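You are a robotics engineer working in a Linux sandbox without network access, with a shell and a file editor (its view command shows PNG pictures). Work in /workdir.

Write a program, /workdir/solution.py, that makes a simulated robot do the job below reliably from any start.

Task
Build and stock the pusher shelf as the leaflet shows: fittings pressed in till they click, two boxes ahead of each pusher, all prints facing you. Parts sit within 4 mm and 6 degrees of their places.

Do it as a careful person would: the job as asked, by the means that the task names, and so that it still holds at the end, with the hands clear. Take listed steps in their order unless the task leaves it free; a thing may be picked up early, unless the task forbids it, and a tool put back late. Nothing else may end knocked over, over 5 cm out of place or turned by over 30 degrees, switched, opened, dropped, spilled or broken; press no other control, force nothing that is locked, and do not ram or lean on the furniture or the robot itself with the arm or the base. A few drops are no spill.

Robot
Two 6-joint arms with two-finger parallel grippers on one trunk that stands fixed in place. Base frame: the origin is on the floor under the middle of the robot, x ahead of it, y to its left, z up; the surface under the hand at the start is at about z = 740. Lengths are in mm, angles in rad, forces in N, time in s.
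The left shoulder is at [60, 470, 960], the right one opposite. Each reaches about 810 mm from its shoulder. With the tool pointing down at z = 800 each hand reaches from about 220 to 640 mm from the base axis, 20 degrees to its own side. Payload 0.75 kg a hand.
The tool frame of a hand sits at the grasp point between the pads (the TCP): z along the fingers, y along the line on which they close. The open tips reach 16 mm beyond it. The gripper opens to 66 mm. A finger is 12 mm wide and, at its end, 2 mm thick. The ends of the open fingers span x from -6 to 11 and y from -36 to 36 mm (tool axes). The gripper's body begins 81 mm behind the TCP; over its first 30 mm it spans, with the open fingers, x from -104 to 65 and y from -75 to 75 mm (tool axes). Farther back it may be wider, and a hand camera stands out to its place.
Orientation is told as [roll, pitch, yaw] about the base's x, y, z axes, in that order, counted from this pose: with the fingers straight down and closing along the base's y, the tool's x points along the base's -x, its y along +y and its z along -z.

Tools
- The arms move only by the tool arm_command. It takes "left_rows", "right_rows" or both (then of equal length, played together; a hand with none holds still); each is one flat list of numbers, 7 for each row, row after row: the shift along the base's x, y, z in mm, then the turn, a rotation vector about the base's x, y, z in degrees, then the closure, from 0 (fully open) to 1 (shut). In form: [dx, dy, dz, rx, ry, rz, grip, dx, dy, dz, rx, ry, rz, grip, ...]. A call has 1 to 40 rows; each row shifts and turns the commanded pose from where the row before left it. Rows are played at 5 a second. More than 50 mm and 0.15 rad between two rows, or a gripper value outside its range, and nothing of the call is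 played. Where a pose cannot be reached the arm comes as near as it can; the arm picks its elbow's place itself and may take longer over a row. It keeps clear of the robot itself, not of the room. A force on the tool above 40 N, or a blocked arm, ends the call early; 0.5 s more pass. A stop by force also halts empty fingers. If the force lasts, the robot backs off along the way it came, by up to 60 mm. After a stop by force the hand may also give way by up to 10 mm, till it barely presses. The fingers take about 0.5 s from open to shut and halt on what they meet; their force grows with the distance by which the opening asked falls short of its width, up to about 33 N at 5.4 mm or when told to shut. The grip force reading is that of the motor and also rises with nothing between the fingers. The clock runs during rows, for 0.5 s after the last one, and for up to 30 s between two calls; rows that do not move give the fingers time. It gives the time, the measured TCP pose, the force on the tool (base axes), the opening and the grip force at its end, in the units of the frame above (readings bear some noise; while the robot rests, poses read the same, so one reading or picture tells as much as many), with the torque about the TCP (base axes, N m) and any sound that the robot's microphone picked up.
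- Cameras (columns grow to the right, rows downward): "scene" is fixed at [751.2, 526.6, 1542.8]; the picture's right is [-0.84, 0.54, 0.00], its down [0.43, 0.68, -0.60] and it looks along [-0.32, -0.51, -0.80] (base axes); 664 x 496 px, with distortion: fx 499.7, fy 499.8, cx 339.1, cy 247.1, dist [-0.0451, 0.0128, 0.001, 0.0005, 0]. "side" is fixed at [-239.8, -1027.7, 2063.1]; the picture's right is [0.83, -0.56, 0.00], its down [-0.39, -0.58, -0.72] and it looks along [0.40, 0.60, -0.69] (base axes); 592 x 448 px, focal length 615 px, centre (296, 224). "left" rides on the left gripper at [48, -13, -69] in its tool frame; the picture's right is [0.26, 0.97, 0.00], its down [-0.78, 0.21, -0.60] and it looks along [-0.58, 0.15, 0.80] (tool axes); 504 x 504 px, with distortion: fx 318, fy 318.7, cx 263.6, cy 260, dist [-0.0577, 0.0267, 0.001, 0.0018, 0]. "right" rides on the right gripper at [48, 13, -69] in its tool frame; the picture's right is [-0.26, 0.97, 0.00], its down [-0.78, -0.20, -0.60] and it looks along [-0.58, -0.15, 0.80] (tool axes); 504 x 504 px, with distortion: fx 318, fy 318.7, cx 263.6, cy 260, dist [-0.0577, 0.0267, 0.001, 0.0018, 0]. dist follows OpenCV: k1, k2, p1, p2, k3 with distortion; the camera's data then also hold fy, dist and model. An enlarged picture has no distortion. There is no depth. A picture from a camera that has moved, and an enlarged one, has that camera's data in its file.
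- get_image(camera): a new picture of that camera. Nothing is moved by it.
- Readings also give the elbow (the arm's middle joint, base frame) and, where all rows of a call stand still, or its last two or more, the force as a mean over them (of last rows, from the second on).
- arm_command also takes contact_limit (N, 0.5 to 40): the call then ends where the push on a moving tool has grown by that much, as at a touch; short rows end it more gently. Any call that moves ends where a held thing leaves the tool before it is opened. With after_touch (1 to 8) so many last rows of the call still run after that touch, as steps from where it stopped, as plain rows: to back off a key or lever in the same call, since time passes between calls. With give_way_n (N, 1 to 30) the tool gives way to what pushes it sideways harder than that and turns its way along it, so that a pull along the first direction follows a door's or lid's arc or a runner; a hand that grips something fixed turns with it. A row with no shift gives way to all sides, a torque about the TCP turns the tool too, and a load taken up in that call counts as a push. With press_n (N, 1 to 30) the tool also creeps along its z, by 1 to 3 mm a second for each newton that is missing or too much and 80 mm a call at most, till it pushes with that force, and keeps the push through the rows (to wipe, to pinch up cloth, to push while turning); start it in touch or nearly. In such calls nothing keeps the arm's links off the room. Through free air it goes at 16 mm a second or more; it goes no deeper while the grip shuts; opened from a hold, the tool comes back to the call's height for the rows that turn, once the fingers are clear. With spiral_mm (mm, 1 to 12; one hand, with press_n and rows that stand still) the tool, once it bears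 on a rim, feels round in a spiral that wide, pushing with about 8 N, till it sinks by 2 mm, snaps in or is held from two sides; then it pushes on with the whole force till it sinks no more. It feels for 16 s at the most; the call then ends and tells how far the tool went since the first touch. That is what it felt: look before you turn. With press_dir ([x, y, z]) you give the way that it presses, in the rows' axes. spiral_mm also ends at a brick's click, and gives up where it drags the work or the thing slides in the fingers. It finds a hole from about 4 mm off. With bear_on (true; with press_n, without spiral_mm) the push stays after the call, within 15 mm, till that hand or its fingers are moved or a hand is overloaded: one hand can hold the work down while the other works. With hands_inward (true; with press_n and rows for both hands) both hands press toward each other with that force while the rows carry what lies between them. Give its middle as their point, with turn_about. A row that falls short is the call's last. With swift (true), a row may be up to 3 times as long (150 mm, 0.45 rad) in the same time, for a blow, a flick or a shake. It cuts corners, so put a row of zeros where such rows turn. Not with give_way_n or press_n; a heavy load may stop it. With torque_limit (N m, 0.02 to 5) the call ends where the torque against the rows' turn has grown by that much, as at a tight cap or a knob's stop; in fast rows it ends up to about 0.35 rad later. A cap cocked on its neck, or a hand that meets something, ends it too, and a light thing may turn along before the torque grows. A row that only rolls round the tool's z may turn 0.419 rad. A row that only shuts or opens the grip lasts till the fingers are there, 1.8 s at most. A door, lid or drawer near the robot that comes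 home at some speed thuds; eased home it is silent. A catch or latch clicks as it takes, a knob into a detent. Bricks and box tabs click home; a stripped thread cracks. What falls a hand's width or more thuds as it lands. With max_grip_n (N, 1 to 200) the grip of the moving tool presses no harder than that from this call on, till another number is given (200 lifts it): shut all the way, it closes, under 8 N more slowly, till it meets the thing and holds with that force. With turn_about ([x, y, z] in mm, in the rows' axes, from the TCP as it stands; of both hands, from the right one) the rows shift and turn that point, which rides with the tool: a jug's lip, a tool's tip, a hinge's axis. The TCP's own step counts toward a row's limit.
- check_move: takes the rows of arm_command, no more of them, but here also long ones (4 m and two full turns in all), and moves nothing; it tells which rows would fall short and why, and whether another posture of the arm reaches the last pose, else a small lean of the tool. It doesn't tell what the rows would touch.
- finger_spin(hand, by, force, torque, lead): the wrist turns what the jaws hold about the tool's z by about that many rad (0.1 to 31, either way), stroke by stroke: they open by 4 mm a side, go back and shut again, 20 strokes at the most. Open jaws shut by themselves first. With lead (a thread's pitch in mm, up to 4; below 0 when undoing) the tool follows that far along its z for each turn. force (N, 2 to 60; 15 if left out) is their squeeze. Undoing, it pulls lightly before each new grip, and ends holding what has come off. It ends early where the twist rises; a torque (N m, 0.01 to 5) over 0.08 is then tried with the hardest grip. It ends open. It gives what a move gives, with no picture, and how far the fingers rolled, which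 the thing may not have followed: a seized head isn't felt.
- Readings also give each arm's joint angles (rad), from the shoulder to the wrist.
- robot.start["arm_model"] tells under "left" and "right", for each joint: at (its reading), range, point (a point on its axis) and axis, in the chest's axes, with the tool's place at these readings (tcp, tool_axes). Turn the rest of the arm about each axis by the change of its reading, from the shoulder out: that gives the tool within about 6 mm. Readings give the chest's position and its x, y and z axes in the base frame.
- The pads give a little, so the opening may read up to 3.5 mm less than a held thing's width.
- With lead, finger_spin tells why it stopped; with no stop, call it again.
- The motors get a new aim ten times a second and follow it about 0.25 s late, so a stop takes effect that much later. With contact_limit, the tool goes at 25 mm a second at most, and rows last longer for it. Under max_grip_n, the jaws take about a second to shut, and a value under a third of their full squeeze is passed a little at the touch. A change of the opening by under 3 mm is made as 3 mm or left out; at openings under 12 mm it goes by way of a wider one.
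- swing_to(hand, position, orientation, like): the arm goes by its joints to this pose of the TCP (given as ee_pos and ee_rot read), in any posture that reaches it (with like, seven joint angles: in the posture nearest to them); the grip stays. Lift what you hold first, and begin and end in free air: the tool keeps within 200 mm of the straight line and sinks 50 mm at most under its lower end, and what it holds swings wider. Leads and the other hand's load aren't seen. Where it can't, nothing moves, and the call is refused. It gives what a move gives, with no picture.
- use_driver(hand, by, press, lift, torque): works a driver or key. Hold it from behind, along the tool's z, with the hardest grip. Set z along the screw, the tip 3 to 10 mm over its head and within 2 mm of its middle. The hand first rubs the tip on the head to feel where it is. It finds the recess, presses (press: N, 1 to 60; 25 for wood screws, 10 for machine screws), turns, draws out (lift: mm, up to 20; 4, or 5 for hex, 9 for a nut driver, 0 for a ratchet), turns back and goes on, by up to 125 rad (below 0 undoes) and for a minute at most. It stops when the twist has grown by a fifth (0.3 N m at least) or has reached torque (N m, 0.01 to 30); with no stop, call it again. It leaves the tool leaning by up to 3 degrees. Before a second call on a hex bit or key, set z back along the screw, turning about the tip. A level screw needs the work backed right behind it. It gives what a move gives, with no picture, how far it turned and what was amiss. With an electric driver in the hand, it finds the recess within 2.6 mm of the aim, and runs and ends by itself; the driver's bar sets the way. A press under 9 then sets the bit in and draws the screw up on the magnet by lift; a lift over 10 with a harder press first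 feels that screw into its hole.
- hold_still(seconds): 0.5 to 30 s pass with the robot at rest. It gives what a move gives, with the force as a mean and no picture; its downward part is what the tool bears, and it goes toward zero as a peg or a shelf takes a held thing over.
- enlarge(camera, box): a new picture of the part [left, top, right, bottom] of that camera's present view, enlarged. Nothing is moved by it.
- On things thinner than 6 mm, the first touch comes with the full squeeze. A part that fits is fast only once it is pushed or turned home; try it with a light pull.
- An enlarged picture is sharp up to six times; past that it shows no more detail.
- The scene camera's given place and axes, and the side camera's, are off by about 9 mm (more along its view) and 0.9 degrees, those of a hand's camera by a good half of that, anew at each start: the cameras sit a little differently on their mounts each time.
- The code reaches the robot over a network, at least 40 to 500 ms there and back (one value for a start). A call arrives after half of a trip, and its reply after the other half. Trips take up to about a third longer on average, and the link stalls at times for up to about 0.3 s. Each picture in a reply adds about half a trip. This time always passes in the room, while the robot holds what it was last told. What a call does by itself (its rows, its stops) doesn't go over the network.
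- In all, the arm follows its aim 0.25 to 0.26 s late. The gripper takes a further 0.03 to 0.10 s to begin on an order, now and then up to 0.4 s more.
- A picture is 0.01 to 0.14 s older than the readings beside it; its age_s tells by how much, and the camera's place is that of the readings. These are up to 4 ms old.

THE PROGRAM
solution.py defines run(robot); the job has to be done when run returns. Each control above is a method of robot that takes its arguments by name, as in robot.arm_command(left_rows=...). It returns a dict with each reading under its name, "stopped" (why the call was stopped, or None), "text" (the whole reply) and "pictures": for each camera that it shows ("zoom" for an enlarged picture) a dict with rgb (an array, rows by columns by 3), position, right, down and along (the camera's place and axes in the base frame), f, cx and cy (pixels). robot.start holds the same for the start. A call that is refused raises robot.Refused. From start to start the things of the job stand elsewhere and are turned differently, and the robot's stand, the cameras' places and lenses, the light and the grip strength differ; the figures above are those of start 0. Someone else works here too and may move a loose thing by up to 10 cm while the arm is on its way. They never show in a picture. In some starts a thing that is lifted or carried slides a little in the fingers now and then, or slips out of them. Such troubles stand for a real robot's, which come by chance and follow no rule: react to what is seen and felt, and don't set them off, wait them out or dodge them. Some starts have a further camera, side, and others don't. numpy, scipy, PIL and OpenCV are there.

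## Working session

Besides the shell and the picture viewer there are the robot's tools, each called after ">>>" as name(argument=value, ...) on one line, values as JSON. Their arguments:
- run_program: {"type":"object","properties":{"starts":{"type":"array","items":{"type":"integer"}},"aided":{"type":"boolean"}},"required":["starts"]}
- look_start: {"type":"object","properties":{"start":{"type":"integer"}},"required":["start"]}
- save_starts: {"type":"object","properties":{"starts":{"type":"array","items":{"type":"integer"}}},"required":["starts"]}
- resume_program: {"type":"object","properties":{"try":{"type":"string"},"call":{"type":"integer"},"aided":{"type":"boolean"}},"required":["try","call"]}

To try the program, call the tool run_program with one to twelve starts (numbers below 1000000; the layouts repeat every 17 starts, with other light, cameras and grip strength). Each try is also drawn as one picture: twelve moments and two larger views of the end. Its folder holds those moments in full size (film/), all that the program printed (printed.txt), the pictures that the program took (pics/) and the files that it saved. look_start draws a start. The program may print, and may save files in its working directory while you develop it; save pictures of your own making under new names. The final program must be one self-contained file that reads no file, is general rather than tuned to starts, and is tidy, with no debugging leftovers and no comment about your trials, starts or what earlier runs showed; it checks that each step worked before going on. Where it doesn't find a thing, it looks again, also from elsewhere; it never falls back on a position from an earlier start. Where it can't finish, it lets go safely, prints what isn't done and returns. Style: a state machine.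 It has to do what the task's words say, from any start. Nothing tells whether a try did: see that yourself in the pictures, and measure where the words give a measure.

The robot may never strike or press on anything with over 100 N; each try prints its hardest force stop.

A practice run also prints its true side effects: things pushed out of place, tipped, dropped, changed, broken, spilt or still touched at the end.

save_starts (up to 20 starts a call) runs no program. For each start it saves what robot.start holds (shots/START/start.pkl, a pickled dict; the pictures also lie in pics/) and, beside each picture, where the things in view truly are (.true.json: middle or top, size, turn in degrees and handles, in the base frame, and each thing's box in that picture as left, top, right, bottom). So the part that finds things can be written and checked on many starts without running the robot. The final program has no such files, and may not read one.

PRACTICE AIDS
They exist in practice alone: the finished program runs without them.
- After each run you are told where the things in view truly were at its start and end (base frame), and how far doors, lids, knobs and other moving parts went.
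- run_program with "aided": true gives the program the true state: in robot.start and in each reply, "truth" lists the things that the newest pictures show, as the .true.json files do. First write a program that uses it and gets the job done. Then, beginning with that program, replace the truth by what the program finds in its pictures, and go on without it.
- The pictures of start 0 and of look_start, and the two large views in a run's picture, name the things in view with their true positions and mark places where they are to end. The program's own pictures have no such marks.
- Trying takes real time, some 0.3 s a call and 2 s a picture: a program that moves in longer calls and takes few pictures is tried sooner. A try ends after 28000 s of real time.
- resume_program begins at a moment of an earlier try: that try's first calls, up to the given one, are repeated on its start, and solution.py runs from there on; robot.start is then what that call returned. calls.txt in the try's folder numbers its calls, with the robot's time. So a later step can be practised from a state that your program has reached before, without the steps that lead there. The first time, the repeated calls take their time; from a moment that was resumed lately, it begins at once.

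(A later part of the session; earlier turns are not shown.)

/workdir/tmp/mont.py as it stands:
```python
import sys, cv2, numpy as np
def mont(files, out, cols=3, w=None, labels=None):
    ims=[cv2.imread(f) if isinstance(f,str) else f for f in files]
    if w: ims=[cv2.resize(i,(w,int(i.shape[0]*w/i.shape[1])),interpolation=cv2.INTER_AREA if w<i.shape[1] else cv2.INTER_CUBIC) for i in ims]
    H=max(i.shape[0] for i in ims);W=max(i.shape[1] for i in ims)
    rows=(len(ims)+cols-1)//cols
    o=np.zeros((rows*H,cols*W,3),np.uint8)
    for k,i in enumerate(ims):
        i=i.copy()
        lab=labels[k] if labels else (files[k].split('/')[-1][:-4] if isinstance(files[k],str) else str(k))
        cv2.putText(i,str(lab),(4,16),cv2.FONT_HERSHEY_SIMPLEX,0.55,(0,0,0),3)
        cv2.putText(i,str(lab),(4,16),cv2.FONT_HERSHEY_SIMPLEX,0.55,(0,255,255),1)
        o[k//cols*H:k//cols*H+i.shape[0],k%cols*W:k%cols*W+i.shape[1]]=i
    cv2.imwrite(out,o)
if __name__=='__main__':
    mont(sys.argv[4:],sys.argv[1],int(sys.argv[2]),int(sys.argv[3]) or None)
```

View /workdir/tmp/a.png

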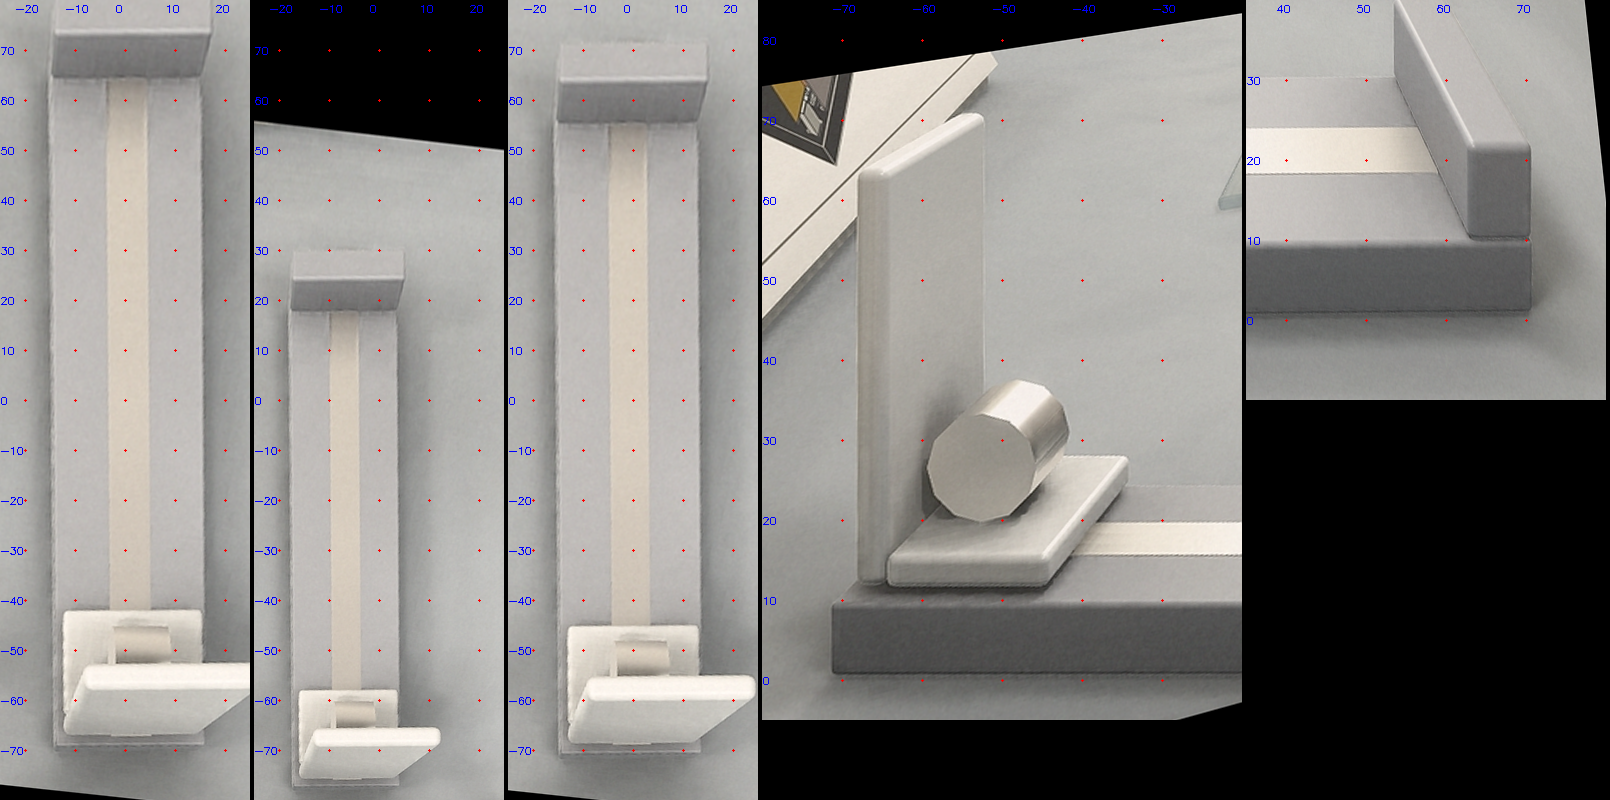

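```bash
cd /workdir; ls; wc lib/*.py tmp/v0.py
```

```text
lib
mk.sh
pics
runs
shots
solution.py
start0
tmp
   21    59  1150 lib/base0.py
    4   359  3330 lib/cal.py
  162   509  9178 lib/exp.py
   87   289  4864 lib/kin.py
  122   277  6517 tmp/v0.py
  396  1493 25039 total
```

```bash
cd /workdir; cat lib/kin.py lib/exp.py
```

```text
import numpy as np, cv2, json, pickle
from scipy.spatial.transform import Rotation as Rot
np.set_printoptions(suppress=True,precision=2,linewidth=170)
R0=np.diag([-1.,1,-1])
SIDE={'left':1.,'right':-1.}
SH={'left':np.array([60.,470,960]),'right':np.array([60.,-470,960])}
LIM=np.array([[-3.054,3.054],[-1.815,1.222],[0.035,3.107],[-3.054,3.054],[-1.833,2.199],[-3.054,3.054]])
def rpy(r,p,y): return Rot.from_euler('xyz',[r,p,y],degrees=True).as_matrix()@R0
def Rz(a): c,s=np.cos(a),np.sin(a); return np.array([[c,-s,0],[s,c,0],[0,0,1]])
def Ry(a): c,s=np.cos(a),np.sin(a); return np.array([[c,0,s],[0,1,0],[-s,0,c]])
def Rx(a): c,s=np.cos(a),np.sin(a); return np.array([[1,0,0],[0,c,-s],[0,s,c]])
def fk(h,q):
    s=-SIDE[h]
    A=Rz(s*q[0])@Ry(q[1]); e=SH[h]+A@[59.55,0,300]
    B=A@Ry(q[2]); w=e+B@[0,0,300.]
    R=B@Rz(s*q[3])@Ry(q[4])@Rz(s*q[5])
    return w+R@[0,0,199.7],R
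def ik(h,p,R):
    s=-SIDE[h]
    w=p-R[:,2]*199.7-SH[h]
    a=np.arctan2(w[1],w[0]); r=np.hypot(w[0],w[1]); d=np.linalg.norm(w)
    L1=np.hypot(59.55,300);L2=300.;off=np.arctan2(59.55,300)
    c=(d*d-L1*L1-L2*L2)/(2*L1*L2)
    if c>1: return None
    b=np.arccos(c)
    q1=np.arctan2(r,w[2])-np.arctan2(L2*np.sin(b),L1+L2*c)-off
    q2=b+off
    M=(Rz(a)@Ry(q1+q2)).T@R
    q4=np.arccos(np.clip(M[2,2],-1,1))
    return np.array([s*a,q1,q2,s*np.arctan2(M[1,2],M[0,2]),q4,s*np.arctan2(M[2,1],-M[2,0])])
def look(h,target,dist,az,el,spin=0):
    """tool pose whose camera looks at target from azimuth az (direction of view), el below the horizon"""
    az,el=np.radians([az,el])
    al=np.array([np.cos(el)*np.cos(az),np.cos(el)*np.sin(az),-np.sin(el)])
    R=Rz(az)@Ry(np.radians(36-90)+el)@R0@Rz(np.radians(spin))
    return np.array(target,float)-al*dist-R@[48,-13*SIDE[h],-69],R
class B:
    def __init__(s,robot):
        s.r=robot; s.last=robot.start; s.cmd={}; s.grip={'left':0.,'right':0.}; s.log=[]
        for h in s.grip: s.cmd[h]=s.pose(h)
    def pose(s,h):
        return np.array(s.last[h+'_ee_pos'],float), Rot.from_euler('xyz',s.last[h+'_ee_rot']).as_matrix()@R0
    def q(s,h): return np.delete(np.array(s.last[h+'_joint angles']),2)
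    def move(s,h,p,R,g=None,step=40,hold=0,**kw):
        p0,Rc=s.cmd[h]; p=np.array(p,float)
        if ik(h,p,R) is None: print('UNREACHABLE',h,p); return
        if g is not None: s.grip[h]=g
        rv=Rot.from_matrix(R@Rc.T).as_rotvec()
        n=min(40-hold,max(1,int(np.ceil(max(np.linalg.norm(p-p0)/step,np.linalg.norm(rv)/0.13)))))
        row=list((p-p0)/n)+list(np.degrees(rv)/n)+[s.grip[h]]
        s.last=s.r.arm_command(**{h+'_rows':[float(x) for x in row*n+([0]*6+[s.grip[h]])*hold]},**kw)
        s.cmd[h]=(p,R)
        q,Q=s.pose(h)
        print(h,'to',p.round(1),'err',(q-p).round(1),np.degrees(Rot.from_matrix(Q@R.T).as_rotvec()).round(1),'F',s.last[h+'_contact_force'],'w',s.last[h+'_width'],'stop',s.last['stopped'],[k for k in s.last if 'reach' in k or 'sound' in k])
        return s.last
    def shot(s,cam,box=None,tag=''):
        r=s.r.get_image(camera=cam) if box is None else s.r.enlarge(camera=cam,box=box)
        p=r['pictures'][cam if box is None else 'zoom']
        s.log.append(dict(cam=cam,pic=p,tag=tag,truth=r.get('truth'),state={k:v for k,v in s.last.items() if k not in('pictures','truth','text')}))
        return p
    def save(s): pickle.dump(s.log,open('log.pkl','wb'))
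    def cam(s,h):
        p,R=s.pose(h); k=SIDE[h]
        C=np.array([[0.26*k,0.97,0],[-0.78,0.205*k,-0.6],[-0.577,0.153*k,0.802]]).T
        return p+R@[48,-13*k,-69],R@C
    def zoom(s,h,pt,rad,tag=''):
        p,C=s.cam(h); v=C.T@(np.array(pt,float)-p); u=v[:2]/v[2]*318+[263.6,260]; r=max(42,rad/v[2]*318)
        u=np.clip(u,r,504-r)
        return s.shot(h,[int(u[0]-r),int(u[1]-r),int(u[0]+r),int(u[1]+r)],tag)
    def jmove(s,h,q1,g=None,hold=2,**kw):
        p0,Rc=s.cmd[h]; q0=ik(h,p0,Rc)
        if g is not None: s.grip[h]=g
        n=1
        while True:
            P=[(p0,Rc)]+[fk(h,q0+(q1-q0)*k/n) for k in range(1,n+1)]
            rows=[list(b[0]-a[0])+list(np.degrees(Rot.from_matrix(b[1]@a[1].T).as_rotvec()))+[s.grip[h]] for a,b in zip(P,P[1:])]
            A=np.array(rows)
            if np.linalg.norm(A[:,:3],axis=1).max()<48 and np.linalg.norm(A[:,3:6],axis=1).max()<8.3: break
            n+=1
        rows+=[[0]*6+[s.grip[h]]]*hold
        for k in range(0,len(rows),40):
            s.last=s.r.arm_command(**{h+'_rows':[float(x) for r in rows[k:k+40] for x in r]},**kw)
            bad=[k for k in s.last if 'reach' in k]
            if bad or s.last['stopped']: print('BAD',s.last['stopped'],[s.last[k] for k in bad])
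        s.cmd[h]=P[-1]
        s.log.append(dict(tag='move',h=h,cmd=q1,state={k:v for k,v in s.last.items() if k not in('pictures','truth','text')}))
def okq(q,m=0.12): return q is not None and (q>LIM[:,0]+m).all() and (q<LIM[:,1]-m).all() and q[4]>0.25 and q[2]>0.6
PLAY=np.array([4,12,7,3,2,5])*1e-3
def FK(h,q): p,R=fk(h,q); return tf(R,p)
def IK(h,T): return ik(h,T[:3,3],T[:3,:3])
class Arm:
    def __init__(s,b,h):
        s.b=b;s.h=h;s.off=np.zeros(6);s.M=nominal(h);s.lead=np.zeros(6);s.g=0.
    @property
    def q(s):
        l=s.b.last;return ik(s.h,np.array(l[s.h+'_ee_pos']),Rot.from_euler('xyz',l[s.h+'_ee_rot']).as_matrix()@R0)
    @property
    def T(s): return FK(s.h,s.q+s.off)
    @property
    def F(s): return np.array(s.b.last[s.h+'_contact_force'])
    @property
    def w(s): return s.b.last[s.h+'_width']
    def rows(s,Q,mm=45,deg=8):
        rows=[]
        for q0,q1 in zip(Q,Q[1:]):
            n=1
            while True:
                P=[FK(s.h,q0+(q1-q0)*k/n) for k in range(n+1)]
                A=np.array([np.r_[b[:3,3]-a[:3,3],np.degrees(Rot.from_matrix(b[:3,:3]@a[:3,:3].T).as_rotvec()),s.g] for a,b in zip(P,P[1:])])
                if np.linalg.norm(A[:,:3],axis=1).max()<mm and np.linalg.norm(A[:,3:6],axis=1).max()<deg: break
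                n+=1
            rows+=list(A)
        return rows
    def send(s,rows,hold=0,**kw):
        rows=list(rows)+[np.r_[np.zeros(6),s.g]]*hold
        for k in range(0,len(rows),40):
            r=s.b.last=s.b.r.arm_command(**{s.h+'_rows':[float(x) for r in rows[k:k+40] for x in r]},**kw)
            s.b.n+=1;s.b.log.append(dict(tag='call',h=s.h,n=s.b.n,rows=np.array(rows[k:k+40]),kw=kw,state={k:v for k,v in r.items() if k not in('pictures','truth')}))
            odd={k:v for k,v in r.items() if not k.startswith(('stops so','left_','right_','chest','truth','pict','text','time','right joints','left joints')) and v}
            if odd: print('  ',s.b.n,{k:str(v)[:90] for k,v in odd.items() if not k.startswith('stopped in')})
            if r['stopped']: break
        return r
    def step(s,dq,mm=45,hold=0,path=None,**kw):
        q0=s.q
        want=np.sign(dq)*PLAY*0.8
        extra=np.where((abs(dq)>0.0008)&((want-s.lead)*np.sign(dq)>0),want-s.lead,0)
        Q=[q0,q0+dq+extra] if path is None else [q0]+[q+extra for q in path]
        r=s.send(s.rows(Q,mm),hold,**kw)
        got=s.q-q0
        s.lead=np.where(abs(got)>0.003,np.sign(got)*PLAY,np.clip(s.lead+dq+extra-got,-PLAY,PLAY))
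        return r
    def err(s,T):
        E=s.T;return np.r_[T[:3,3]-E[:3,3],np.degrees(Rot.from_matrix(T[:3,:3]@E[:3,:3].T).as_rotvec())]
    def go(s,T,tol=3,mm=45,line=False,n=8,**kw):
        q=IK(s.h,T)-s.off;path=None
        if line:
            A=s.T;e=s.err(T);k=int(max(np.linalg.norm(e[:3])/min(mm*.9,15),np.linalg.norm(e[3:])/4))+1
            path=[IK(s.h,tf(Rot.from_rotvec(np.radians(e[3:])*i/k).as_matrix()@A[:3,:3],A[:3,3]+e[:3]*i/k))-s.off for i in range(1,k+1)]
        r=s.step(q-s.q,mm,path=path,**kw)
        for i in range(n):
            e=s.err(T)
            if r['stopped'] or (np.linalg.norm(e[:3])<tol and np.linalg.norm(e[3:])<tol*0.6): break
            r=s.step(q-s.q,min(mm,10),**kw)
        return r
    def grip(s,g,**kw):
        s.g=g;return s.send([],1,**kw)
class X:
    def __init__(s,robot):
        s.r=robot;s.last=robot.start;s.log=[];s.n=0;s.A={h:Arm(s,h) for h in SIDE};s.truth=robot.start.get('truth')
    def shot(s,cam,box=None,tag=''):
        r=s.r.get_image(camera=cam) if box is None else s.r.enlarge(camera=cam,box=box);s.n+=1
        p=r['pictures'][cam if box is None else 'zoom'];s.truth=r.get('truth');r.get('heard') and print('HEARD in picture',r['heard'])
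        s.log.append(dict(cam=cam,pic=p,tag=tag,n=s.n,truth=r.get('truth'),T={h:a.T for h,a in s.A.items()},state={k:v for k,v in s.last.items() if k not in('pictures','truth','text')}))
        return p
    def zoom(s,cam,pt,rad,tag=''):
        v=View(s.r.start['pictures'][cam]) if cam in s.r.start.get('pictures',{}) else View(s.shot(cam))
        T=s.A[cam].T@s.A[cam].M if cam in SIDE else v.T
        c=app(inv(T),np.array(pt,float));u=v.px(c);r=max(42,rad/c[2]*v.f[0]);u=np.clip(u,r,[v.w-r,v.h-r])
        return s.shot(cam,[int(u[0]-r),int(u[1]-r),int(u[0]+r),int(u[1]+r)],tag)
    def find(s,name,near=None):
        c=[t for t in s.truth if name in t['name']]
        if near is not None: c.sort(key=lambda t:np.linalg.norm(np.array(t['centre'])[:2]-near[:2]))
        return c[0] if c else None
    def say(s,name,near=None):
        t=s.find(name,near);print('   truth',name,t and (t['centre'],t['yaw'],t['tilt']))
    def save(s): pickle.dump(s.log,open('log.pkl','wb'))
def pose_of(t): return flat(t['centre'][0],t['centre'][1],740,np.radians(t['yaw']))
def tool(P,xyz,yaw=0,pitch=0,roll=0):
    """tool pose in part frame P; fingertips' middle at xyz; yaw 0: closing along X, camera at the front; pitch>0 tips lean to the back"""
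    R=Rz(np.radians(90+yaw))@Ry(-np.radians(pitch))@Rx(np.radians(roll))@R0
    return P@tf(R,np.array(xyz,float)-R@[3.4,0,16])
def up(T,dz,dx=0,dy=0): return tf(p=(dx,dy,dz))@T
def tip(A,P): return app(inv(P)@A.T,np.array([3.4,0,16.]))

def jac(h,q):
    s=-SIDE[h];A0=Rz(s*q[0]);A=A0@Ry(q[1]);e=A@[59.55,0,300];Bm=A@Ry(q[2]);w=e+Bm@[0,0,300.];C=Bm@Rz(s*q[3]);R=C@Ry(q[4])@Rz(s*q[5]);p=w+R[:,2]*199.7
    ax=[(np.array([0,0,s]),0),(A0[:,1],0),(A0[:,1],e),(s*Bm[:,2],w),(C[:,1],w),(s*R[:,2],w)]
    return np.array([np.r_[np.cross(a,p-o)/1000,a] for a,o in ax]).T
def aim(h,target,dist,az,el,uv=(252,130)):
    """tool pose that has target at pixel uv, seen from azimuth az / elevation el"""
    M=nominal(h);ray=M[:3,:3]@np.array([(uv[0]-263.6)/318,(uv[1]-260)/318,1]);ray/=np.linalg.norm(ray)
    az,el=np.radians([az,el]);al=np.array([np.cos(el)*np.cos(az),np.cos(el)*np.sin(az),-np.sin(el)])
    R=Rz(az)@Ry(el-np.pi/2)@R0
    R=Rot.align_vectors([al],[R@ray])[0].as_matrix()@R
    return tf(R,np.array(target,float)-al*dist-R@M[:3,3])
def where(b,name,near,cam='scene'):
    b.shot(cam);t=b.find(name,np.array(near));return t
def rel(t,D): return (app(inv(D),np.array(t['centre'])).round(1).tolist(),round((t['yaw']-np.degrees(np.arctan2(D[1,0],D[0,0]))+180)%360-180),t['tilt'])
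def nudge(A,d,**kw):
    """shift the tool by d, turning no joint round for a trifle"""
    q=A.q;T=FK(A.h,q);dq=IK(A.h,tf(p=d)@T)-q
    arm=np.linalg.norm(jac(A.h,q)[:3],axis=0)*1000
    want=np.sign(dq)*PLAY*0.85
    gap=np.where((want-A.lead)*np.sign(dq)>0,want-A.lead,0)
    gap[3:]=0;gap[abs(dq)*arm<0.5]=0
    gap[abs(gap)<0.002]=0
    C=FK(A.h,q+dq+gap);rv=np.degrees(Rot.from_matrix(C[:3,:3]@T[:3,:3].T).as_rotvec())
    sh=C[:3,3]-T[:3,3]
    if abs(gap[1]+gap[2])<0.004:
        sh=(C[:3,3]-C[:3,2]*199.7)-(T[:3,3]-T[:3,2]*199.7);rv*=0
    n=int(np.linalg.norm(d)/4)+1
    r=A.send([np.r_[sh/n,rv/n,A.g]]*n,**kw)
    got=A.q-q;dc=IK(A.h,tf(Rot.from_rotvec(np.radians(rv)).as_matrix()@T[:3,:3],T[:3,3]+sh))-q
    A.lead=np.where(abs(got)>0.003,np.sign(got)*PLAY,np.clip(A.lead+dc-got,-PLAY,PLAY))
    return r
def creep(A,T,start=25,log=True):
    A.go(up(T,start),tol=4,n=2)
    A.step(IK(A.h,up(T,10))-A.off-A.q,10);es=[]
    for i in range(7):
        e=A.err(T);es.append(e[:3].round(1))
        if abs(e[2])<0.7 or e[2]>0: break
        nudge(A,np.r_[e[:2]*0.8,e[2]*(0.55 if e[2]<-2.5 else 1)])
    if log: print('creep',*es,e[3:].round(1))
def fine(A,T,pt,n=8,tol=0.7,log=True):
    """bring the point pt (tool frame) and the yaw to their goal by wrist and shoulder only"""
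    es=[]
    for i in range(n):
        E=A.T;p=app(E,pt);e=np.r_[app(T,pt)-p,Rot.from_matrix(T[:3,:3]@E[:3,:3].T).as_rotvec()[2]*70];es.append(e.round(1))
        if abs(e).max()<tol or i==n-1: break
        J=jac(A.h,A.q+A.off);J=np.r_[J[:3]*1000+np.cross(J[3:].T,p-E[:3,3]).T,J[5:]*70]
        if e[2]<-2.5: e[2]*=0.65
        use=[1,3,4,5] if (e[2]<-0.3 or e[2]>2) else [3,4,5];rows=[0,1,2,3] if len(use)==4 else [0,1,3]
        if np.hypot(*e[:2])>3: use=[0,1,2,3,4,5];dq=IK(A.h,up(T,(app(E,pt)-app(T,pt))[2]+e[2]))-A.off-A.q
        else: dq=np.zeros(6);dq[use]=np.linalg.solve(J[rows][:,use],e[rows])
        A.step(dq,8)
    if log: print('fine',*es,A.err(T)[3:].round(1))
def land(A,T,pt=np.array([3.4,0,16]),**kw):
    A.go(up(T,25),tol=5,n=1);A.step(IK(A.h,up(T,9))-A.off-A.q,10);fine(A,T,pt,**kw)
KJ=np.array([200,265,227,40,37,25.])
def push(A,F,**kw):
    dq=jac(A.h,A.q)[:3].T@np.array(F,float)/KJ
    return A.send(A.rows([A.q,A.q+dq],4),**kw)
def settle(b,R,D,name,c,goal,n=2):
    for i in range(n):
        b.shot('left');t=b.find(name,c);p,yaw,tilt=rel(t,D);print('   seen',p,yaw,tilt)
        e=np.array(goal[:2])-p[:2];yaw=(yaw+90)%180-90
        if abs(e).max()<1.1 and abs(yaw)<1: break
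        T=R.T;T=tf(Rz(-np.radians(yaw))@T[:3,:3],T[:3,3]+D[:3,:3]@np.r_[e,0]);fine(R,T,np.array([3.4,0,16]),n=4)
def press(R,D,n=8,f=5):
    for i in range(n):
        r=push(R,[0,0,-f]);print(tip(R,D).round(1),R.F,R.w)
        if r.get('heard') or R.F[2]>30: break
def wiggle(A,pt,r=6,turns=3,n=8,twist_=0.0,down=2):
    q=A.q;T=A.T;J=jac(A.h,q+A.off);J=np.r_[J[:3]*1000+np.cross(J[3:].T,T[:3,:3]@pt).T,J[5:]]
    use=[1,3,4,5];Ji=np.linalg.inv(J[:,use]);Q=[q]
    for k in range(1,turns*n+2):
        a=2*np.pi*k/n;rr=r*(0.35+0.65*k/(turns*n))*(k<=turns*n);d=np.zeros(6)
        d[use]=Ji@np.r_[rr*np.cos(a),rr*np.sin(a),-down*k/(turns*n),twist_*np.sin(a*0.63)*rr/r];Q.append(q+d)
    return A.send(A.rows(Q))
```

```bash
cd /workdir; cat tmp/v0.py
```

```text
import sys,pickle
sys.path.insert(0,'/workdir/tmp')
from mont import mont
exec(open('/workdir/lib/kin.py').read())
from scipy.ndimage import gaussian_filter1d
def tf(R=np.eye(3),p=(0,0,0)):
    T=np.eye(4);T[:3,:3]=R;T[:3,3]=p;return T
def inv(T): return tf(T[:3,:3].T,-T[:3,:3].T@T[:3,3])
def twist(x): return tf(cv2.Rodrigues(np.array(x[3:6],float))[0],x[:3])
def untwist(T): return np.r_[T[:3,3],Rot.from_matrix(T[:3,:3]).as_rotvec()]
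def app(T,X): return X@T[:3,:3].T+T[:3,3]
def flat(x,y,z,a): return tf(Rz(a),(x,y,z))
class View:
    def __init__(s,pic):
        s.rgb=pic['rgb']; s.f=np.array([pic['f'],pic.get('fy',pic['f'])]); s.c=np.array([pic['cx'],pic['cy']]); s.dist=pic.get('dist')
        U,_,V=np.linalg.svd(np.array([pic['right'],pic['down'],pic['along']]).T)
        s.T=tf(U@V,pic['position']); s.img=s.rgb.astype(np.float32); s.h,s.w=s.rgb.shape[:2]
        s.free=np.ones((s.h,s.w),np.uint8)
    def px(s,X):
        u=X[...,:2]/np.maximum(X[...,2:],1.)
        if s.dist is not None:
            k1,k2,p1,p2=s.dist[:4]; r=np.minimum((u*u).sum(-1,keepdims=True),2.); x,y=u[...,:1],u[...,1:]
            u=u*(1+k1*r+k2*r*r)+np.concatenate([2*p1*x*y+p2*(r+2*x*x),p1*(r+2*y*y)+2*p2*x*y],-1)
        return u*s.f+s.c
    def seen(s,X):
        u=np.round(s.px(X)).astype(int)
        ok=(X[...,2]>20)&(u[...,0]>2)&(u[...,1]>2)&(u[...,0]<s.w-3)&(u[...,1]<s.h-3)
        return ok&(s.free[u[...,1].clip(0,s.h-1),u[...,0].clip(0,s.w-1)]>0)
def cands(v,A,B,pol,reach,K=4,g0=0.012):
    d=B-A; n=np.stack([d[:,1],-d[:,0]],1)/np.linalg.norm(d,axis=1)[:,None]
    R=int(reach)+4; t=np.arange(-R,R+1); al=np.linspace(0.05,0.95,9)
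    P=(A[:,None,None]+al[None,:,None,None]*d[:,None,None]+t[None,None,:,None]*n[:,None,None]).astype(np.float32).reshape(-1,len(t),2)
    S=cv2.remap(v.img,P,None,cv2.INTER_LINEAR,borderMode=cv2.BORDER_REPLICATE).reshape(len(A),9,len(t),3).mean(1)
    ok=cv2.remap(v.free,P,None,cv2.INTER_NEAREST).reshape(len(A),9,len(t)).min(1)
    G=gaussian_filter1d(S,1.,axis=1,order=1)
    g=np.where(pol[:,None]==0,np.sqrt((G*G).mean(2)),np.maximum(G.mean(2)*pol[:,None],0))
    a,b,c=g[:,3:-5],g[:,4:-4],g[:,5:-3]
    pk=np.where((b>a)&(b>=c)&(ok[:,4:-4]>0),b/(S.mean(2)[:,4:-4]+20),0)
    i=np.argsort(-pk,1)[:,:K]; r=np.arange(len(A))[:,None]
    off=t[4:-4][i]+(0.5*(a-c)/np.minimum(a-2*b+c,-1e-9))[r,i].clip(-.5,.5)
    return n,off,pk[r,i]
def nominal(h):
    k=SIDE[h]; al=np.array([-0.577,0.1526*k,0.8024]); r=np.array([0.1526*k,0.577,0]); r/=np.linalg.norm(r); al/=np.linalg.norm(al)
    return tf(np.array([r,np.cross(al,r),al]).T,[47.9,-12.7*k,-69])
def gfit(terms,x0,mu,sd,reaches,g0=0.015,verbose=False):
    """terms: (view, fn(x)->(A,B) cam-frame ends, pol)"""
    x=np.array(x0,float)
    for reach in reaches:
        data=[]
        for v,fn,pol in terms:
            A,B=fn(x); ok=v.seen(A)&v.seen(B); a,b=v.px(A),v.px(B); ok&=np.linalg.norm(a-b,axis=1)>2
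            if ok.sum()==0: continue
            n,off,g=cands(v,a[ok],b[ok],pol[ok],reach)
            mid=lambda y,fn=fn,v=v,ok=ok:(lambda AB:(v.px(AB[0][ok])+v.px(AB[1][ok]))/2)(fn(y))
            m0=mid(x); J=np.stack([((mid(x+e*sd*1e-3)-m0)*n).sum(1)/1e-3 for e in np.eye(len(x))],1)
            data.append((J,off,g*g/(g*g+g0*g0)))
        J,off,s=[np.concatenate(z) for z in zip(*data)]
        d=np.zeros(len(x))
        for sg in np.geomspace(reach/2,max(0.6,reach/6),6):
            r=off-(J@d)[:,None]; w=s*np.exp(-r*r/2/sg/sg); w/=w.sum(1,keepdims=True)+0.1
            W=w.sum(1)/sg**2; H=J.T@(J*W[:,None])+np.eye(len(x))
            d+=np.linalg.solve(H,J.T@(w*r).sum(1)/sg**2-((x-mu)/sd+d))
        x+=d*sd
    r=off-(J@d)[:,None]
    gfit.H=H/np.outer(sd,sd)
    return x,(s*np.exp(-r*r/2)).max(1),np.sqrt(np.diag(np.linalg.inv(H)))*sd
def split(segs,n):
    A=[];B=[]
    for (a,b),k in zip(segs,n):
        t=np.linspace(0,1,k+1)[:,None]; P=np.array(a)*(1-t)+np.array(b)*t; A.append(P[:-1]);B.append(P[1:])
    return np.concatenate(A),np.concatenate(B)
FG=[8.2,-1.4,0,-0.1,2,14.1,14.2,-14.6,3.35,17,17]
def fedges(w):
    xa,xb,ya,yb,yc,xd,yd,xe,ye,za,zb=FG
    S=[];n=[];pol=[]
    for sy in(1,-1):
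        P=lambda x,y,z:np.array([x,sy*(y+w/2),z])
        A,B,C,D,E=P(xa,ya,za),P(xb,yb,zb),P(xa,yc,za),P(xd,yd,-12),P(xe,ye,-20)
        S+=[(C*.95+D*.05,D),(E,B*.95+E*.05),(B*.85+A*.15,A*.85+B*.15)];n+=[5,5,3];pol+=[sy]*13
    return *split(S,n),np.array(pol,float)
def mount_of(h,x): return tf(p=x[:3])@nominal(h)@twist(np.r_[0,0,0,x[3:]])
def fit_mount(h,VW):
    T=[]
    for v,w in VW:
        A,B,pol=fedges(w)
        T.append((v,lambda x,A=A,B=B:(app(inv(mount_of(h,x)),A),app(inv(mount_of(h,x)),B)),pol))
    x,s,_=gfit(T,np.zeros(6),np.zeros(6),np.array([4,4,4,.006,.006,.006]),[50,30,20,10,6,3,3],g0=0.05)
    return x,s.mean()
HULLS=[np.array([[8,0,16],[8,2,16],[-2,0,16],[-2,2,16],[18,3.5,-32],[18,22,-32],[-19,4,-32],[-19,22,-32]],float),
       np.array([[18,3.5,-30],[18,22,-30],[-19,4,-32],[-19,22,-32],[25,4,-38],[25,24,-38],[27,4.5,-48],[27,25,-48],[-22,5,-50],[-22,25,-50]],float)]
def mask_fingers(v,M,w,grow=7):
    m=np.zeros_like(v.free)
    for sy in(1,-1):
        for H in HULLS:
            X=app(inv(M),(H+[0,w/2,0])*[1,sy,1]);X[:,2]=np.maximum(X[:,2],8)
            u=X[:,:2]/X[:,2:]*v.f+v.c
            cv2.fillConvexPoly(m,cv2.convexHull(u.astype(np.int32)),1)
    v.free=1-cv2.dilate(m,np.ones((grow,grow),np.uint8))
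def cuboid(lo,hi):
    lo,hi=np.array(lo,float),np.array(hi,float);E=[]
    for k in range(3):
        i,j=(k+1)%3,(k+2)%3
        for si in(-1,1):
            for sj in(-1,1):
                a=lo.copy();a[i]=hi[i] if si>0 else lo[i];a[j]=hi[j] if sj>0 else lo[j];b=a.copy();b[k]=hi[k]
                E.append((a,b,np.eye(3)[i]*si,np.eye(3)[j]*sj))
    return E
def silhouette(E,eye,step,tone):
    S=[];n=[];pol=[]
    for a,b,n1,n2 in E:
        f1,f2=n1@(eye-a)>0,n2@(eye-a)>0
        if f1!=f2:
            k=max(1,int(np.linalg.norm(b-a)/step));S.append((a,b));n.append(k)
            pol+=[-tone*np.sign(np.cross(b-a,a-eye)@(n1+n2))]*k
    return *split(S,n),np.array(pol)
def draw(v,A,B,s=None,im=None,k=1):
    if im is None: im=cv2.resize((255*(v.rgb[:,:,::-1]/255.)**0.7).astype(np.uint8),None,fx=k,fy=k,interpolation=cv2.INTER_CUBIC)
    ok=v.seen(A)&v.seen(B)
    for i,(a,b) in enumerate(zip(v.px(A[ok]),v.px(B[ok]))):
        a,b=(a+.5)*k-.5,(b+.5)*k-.5
        cv2.line(im,tuple(((a*.8+b*.2)*16).astype(int)),tuple(((b*.8+a*.2)*16).astype(int)),(0,255,0) if s is None or s[i]>0.4 else (0,0,255),1,cv2.LINE_AA,4)
    return im
```

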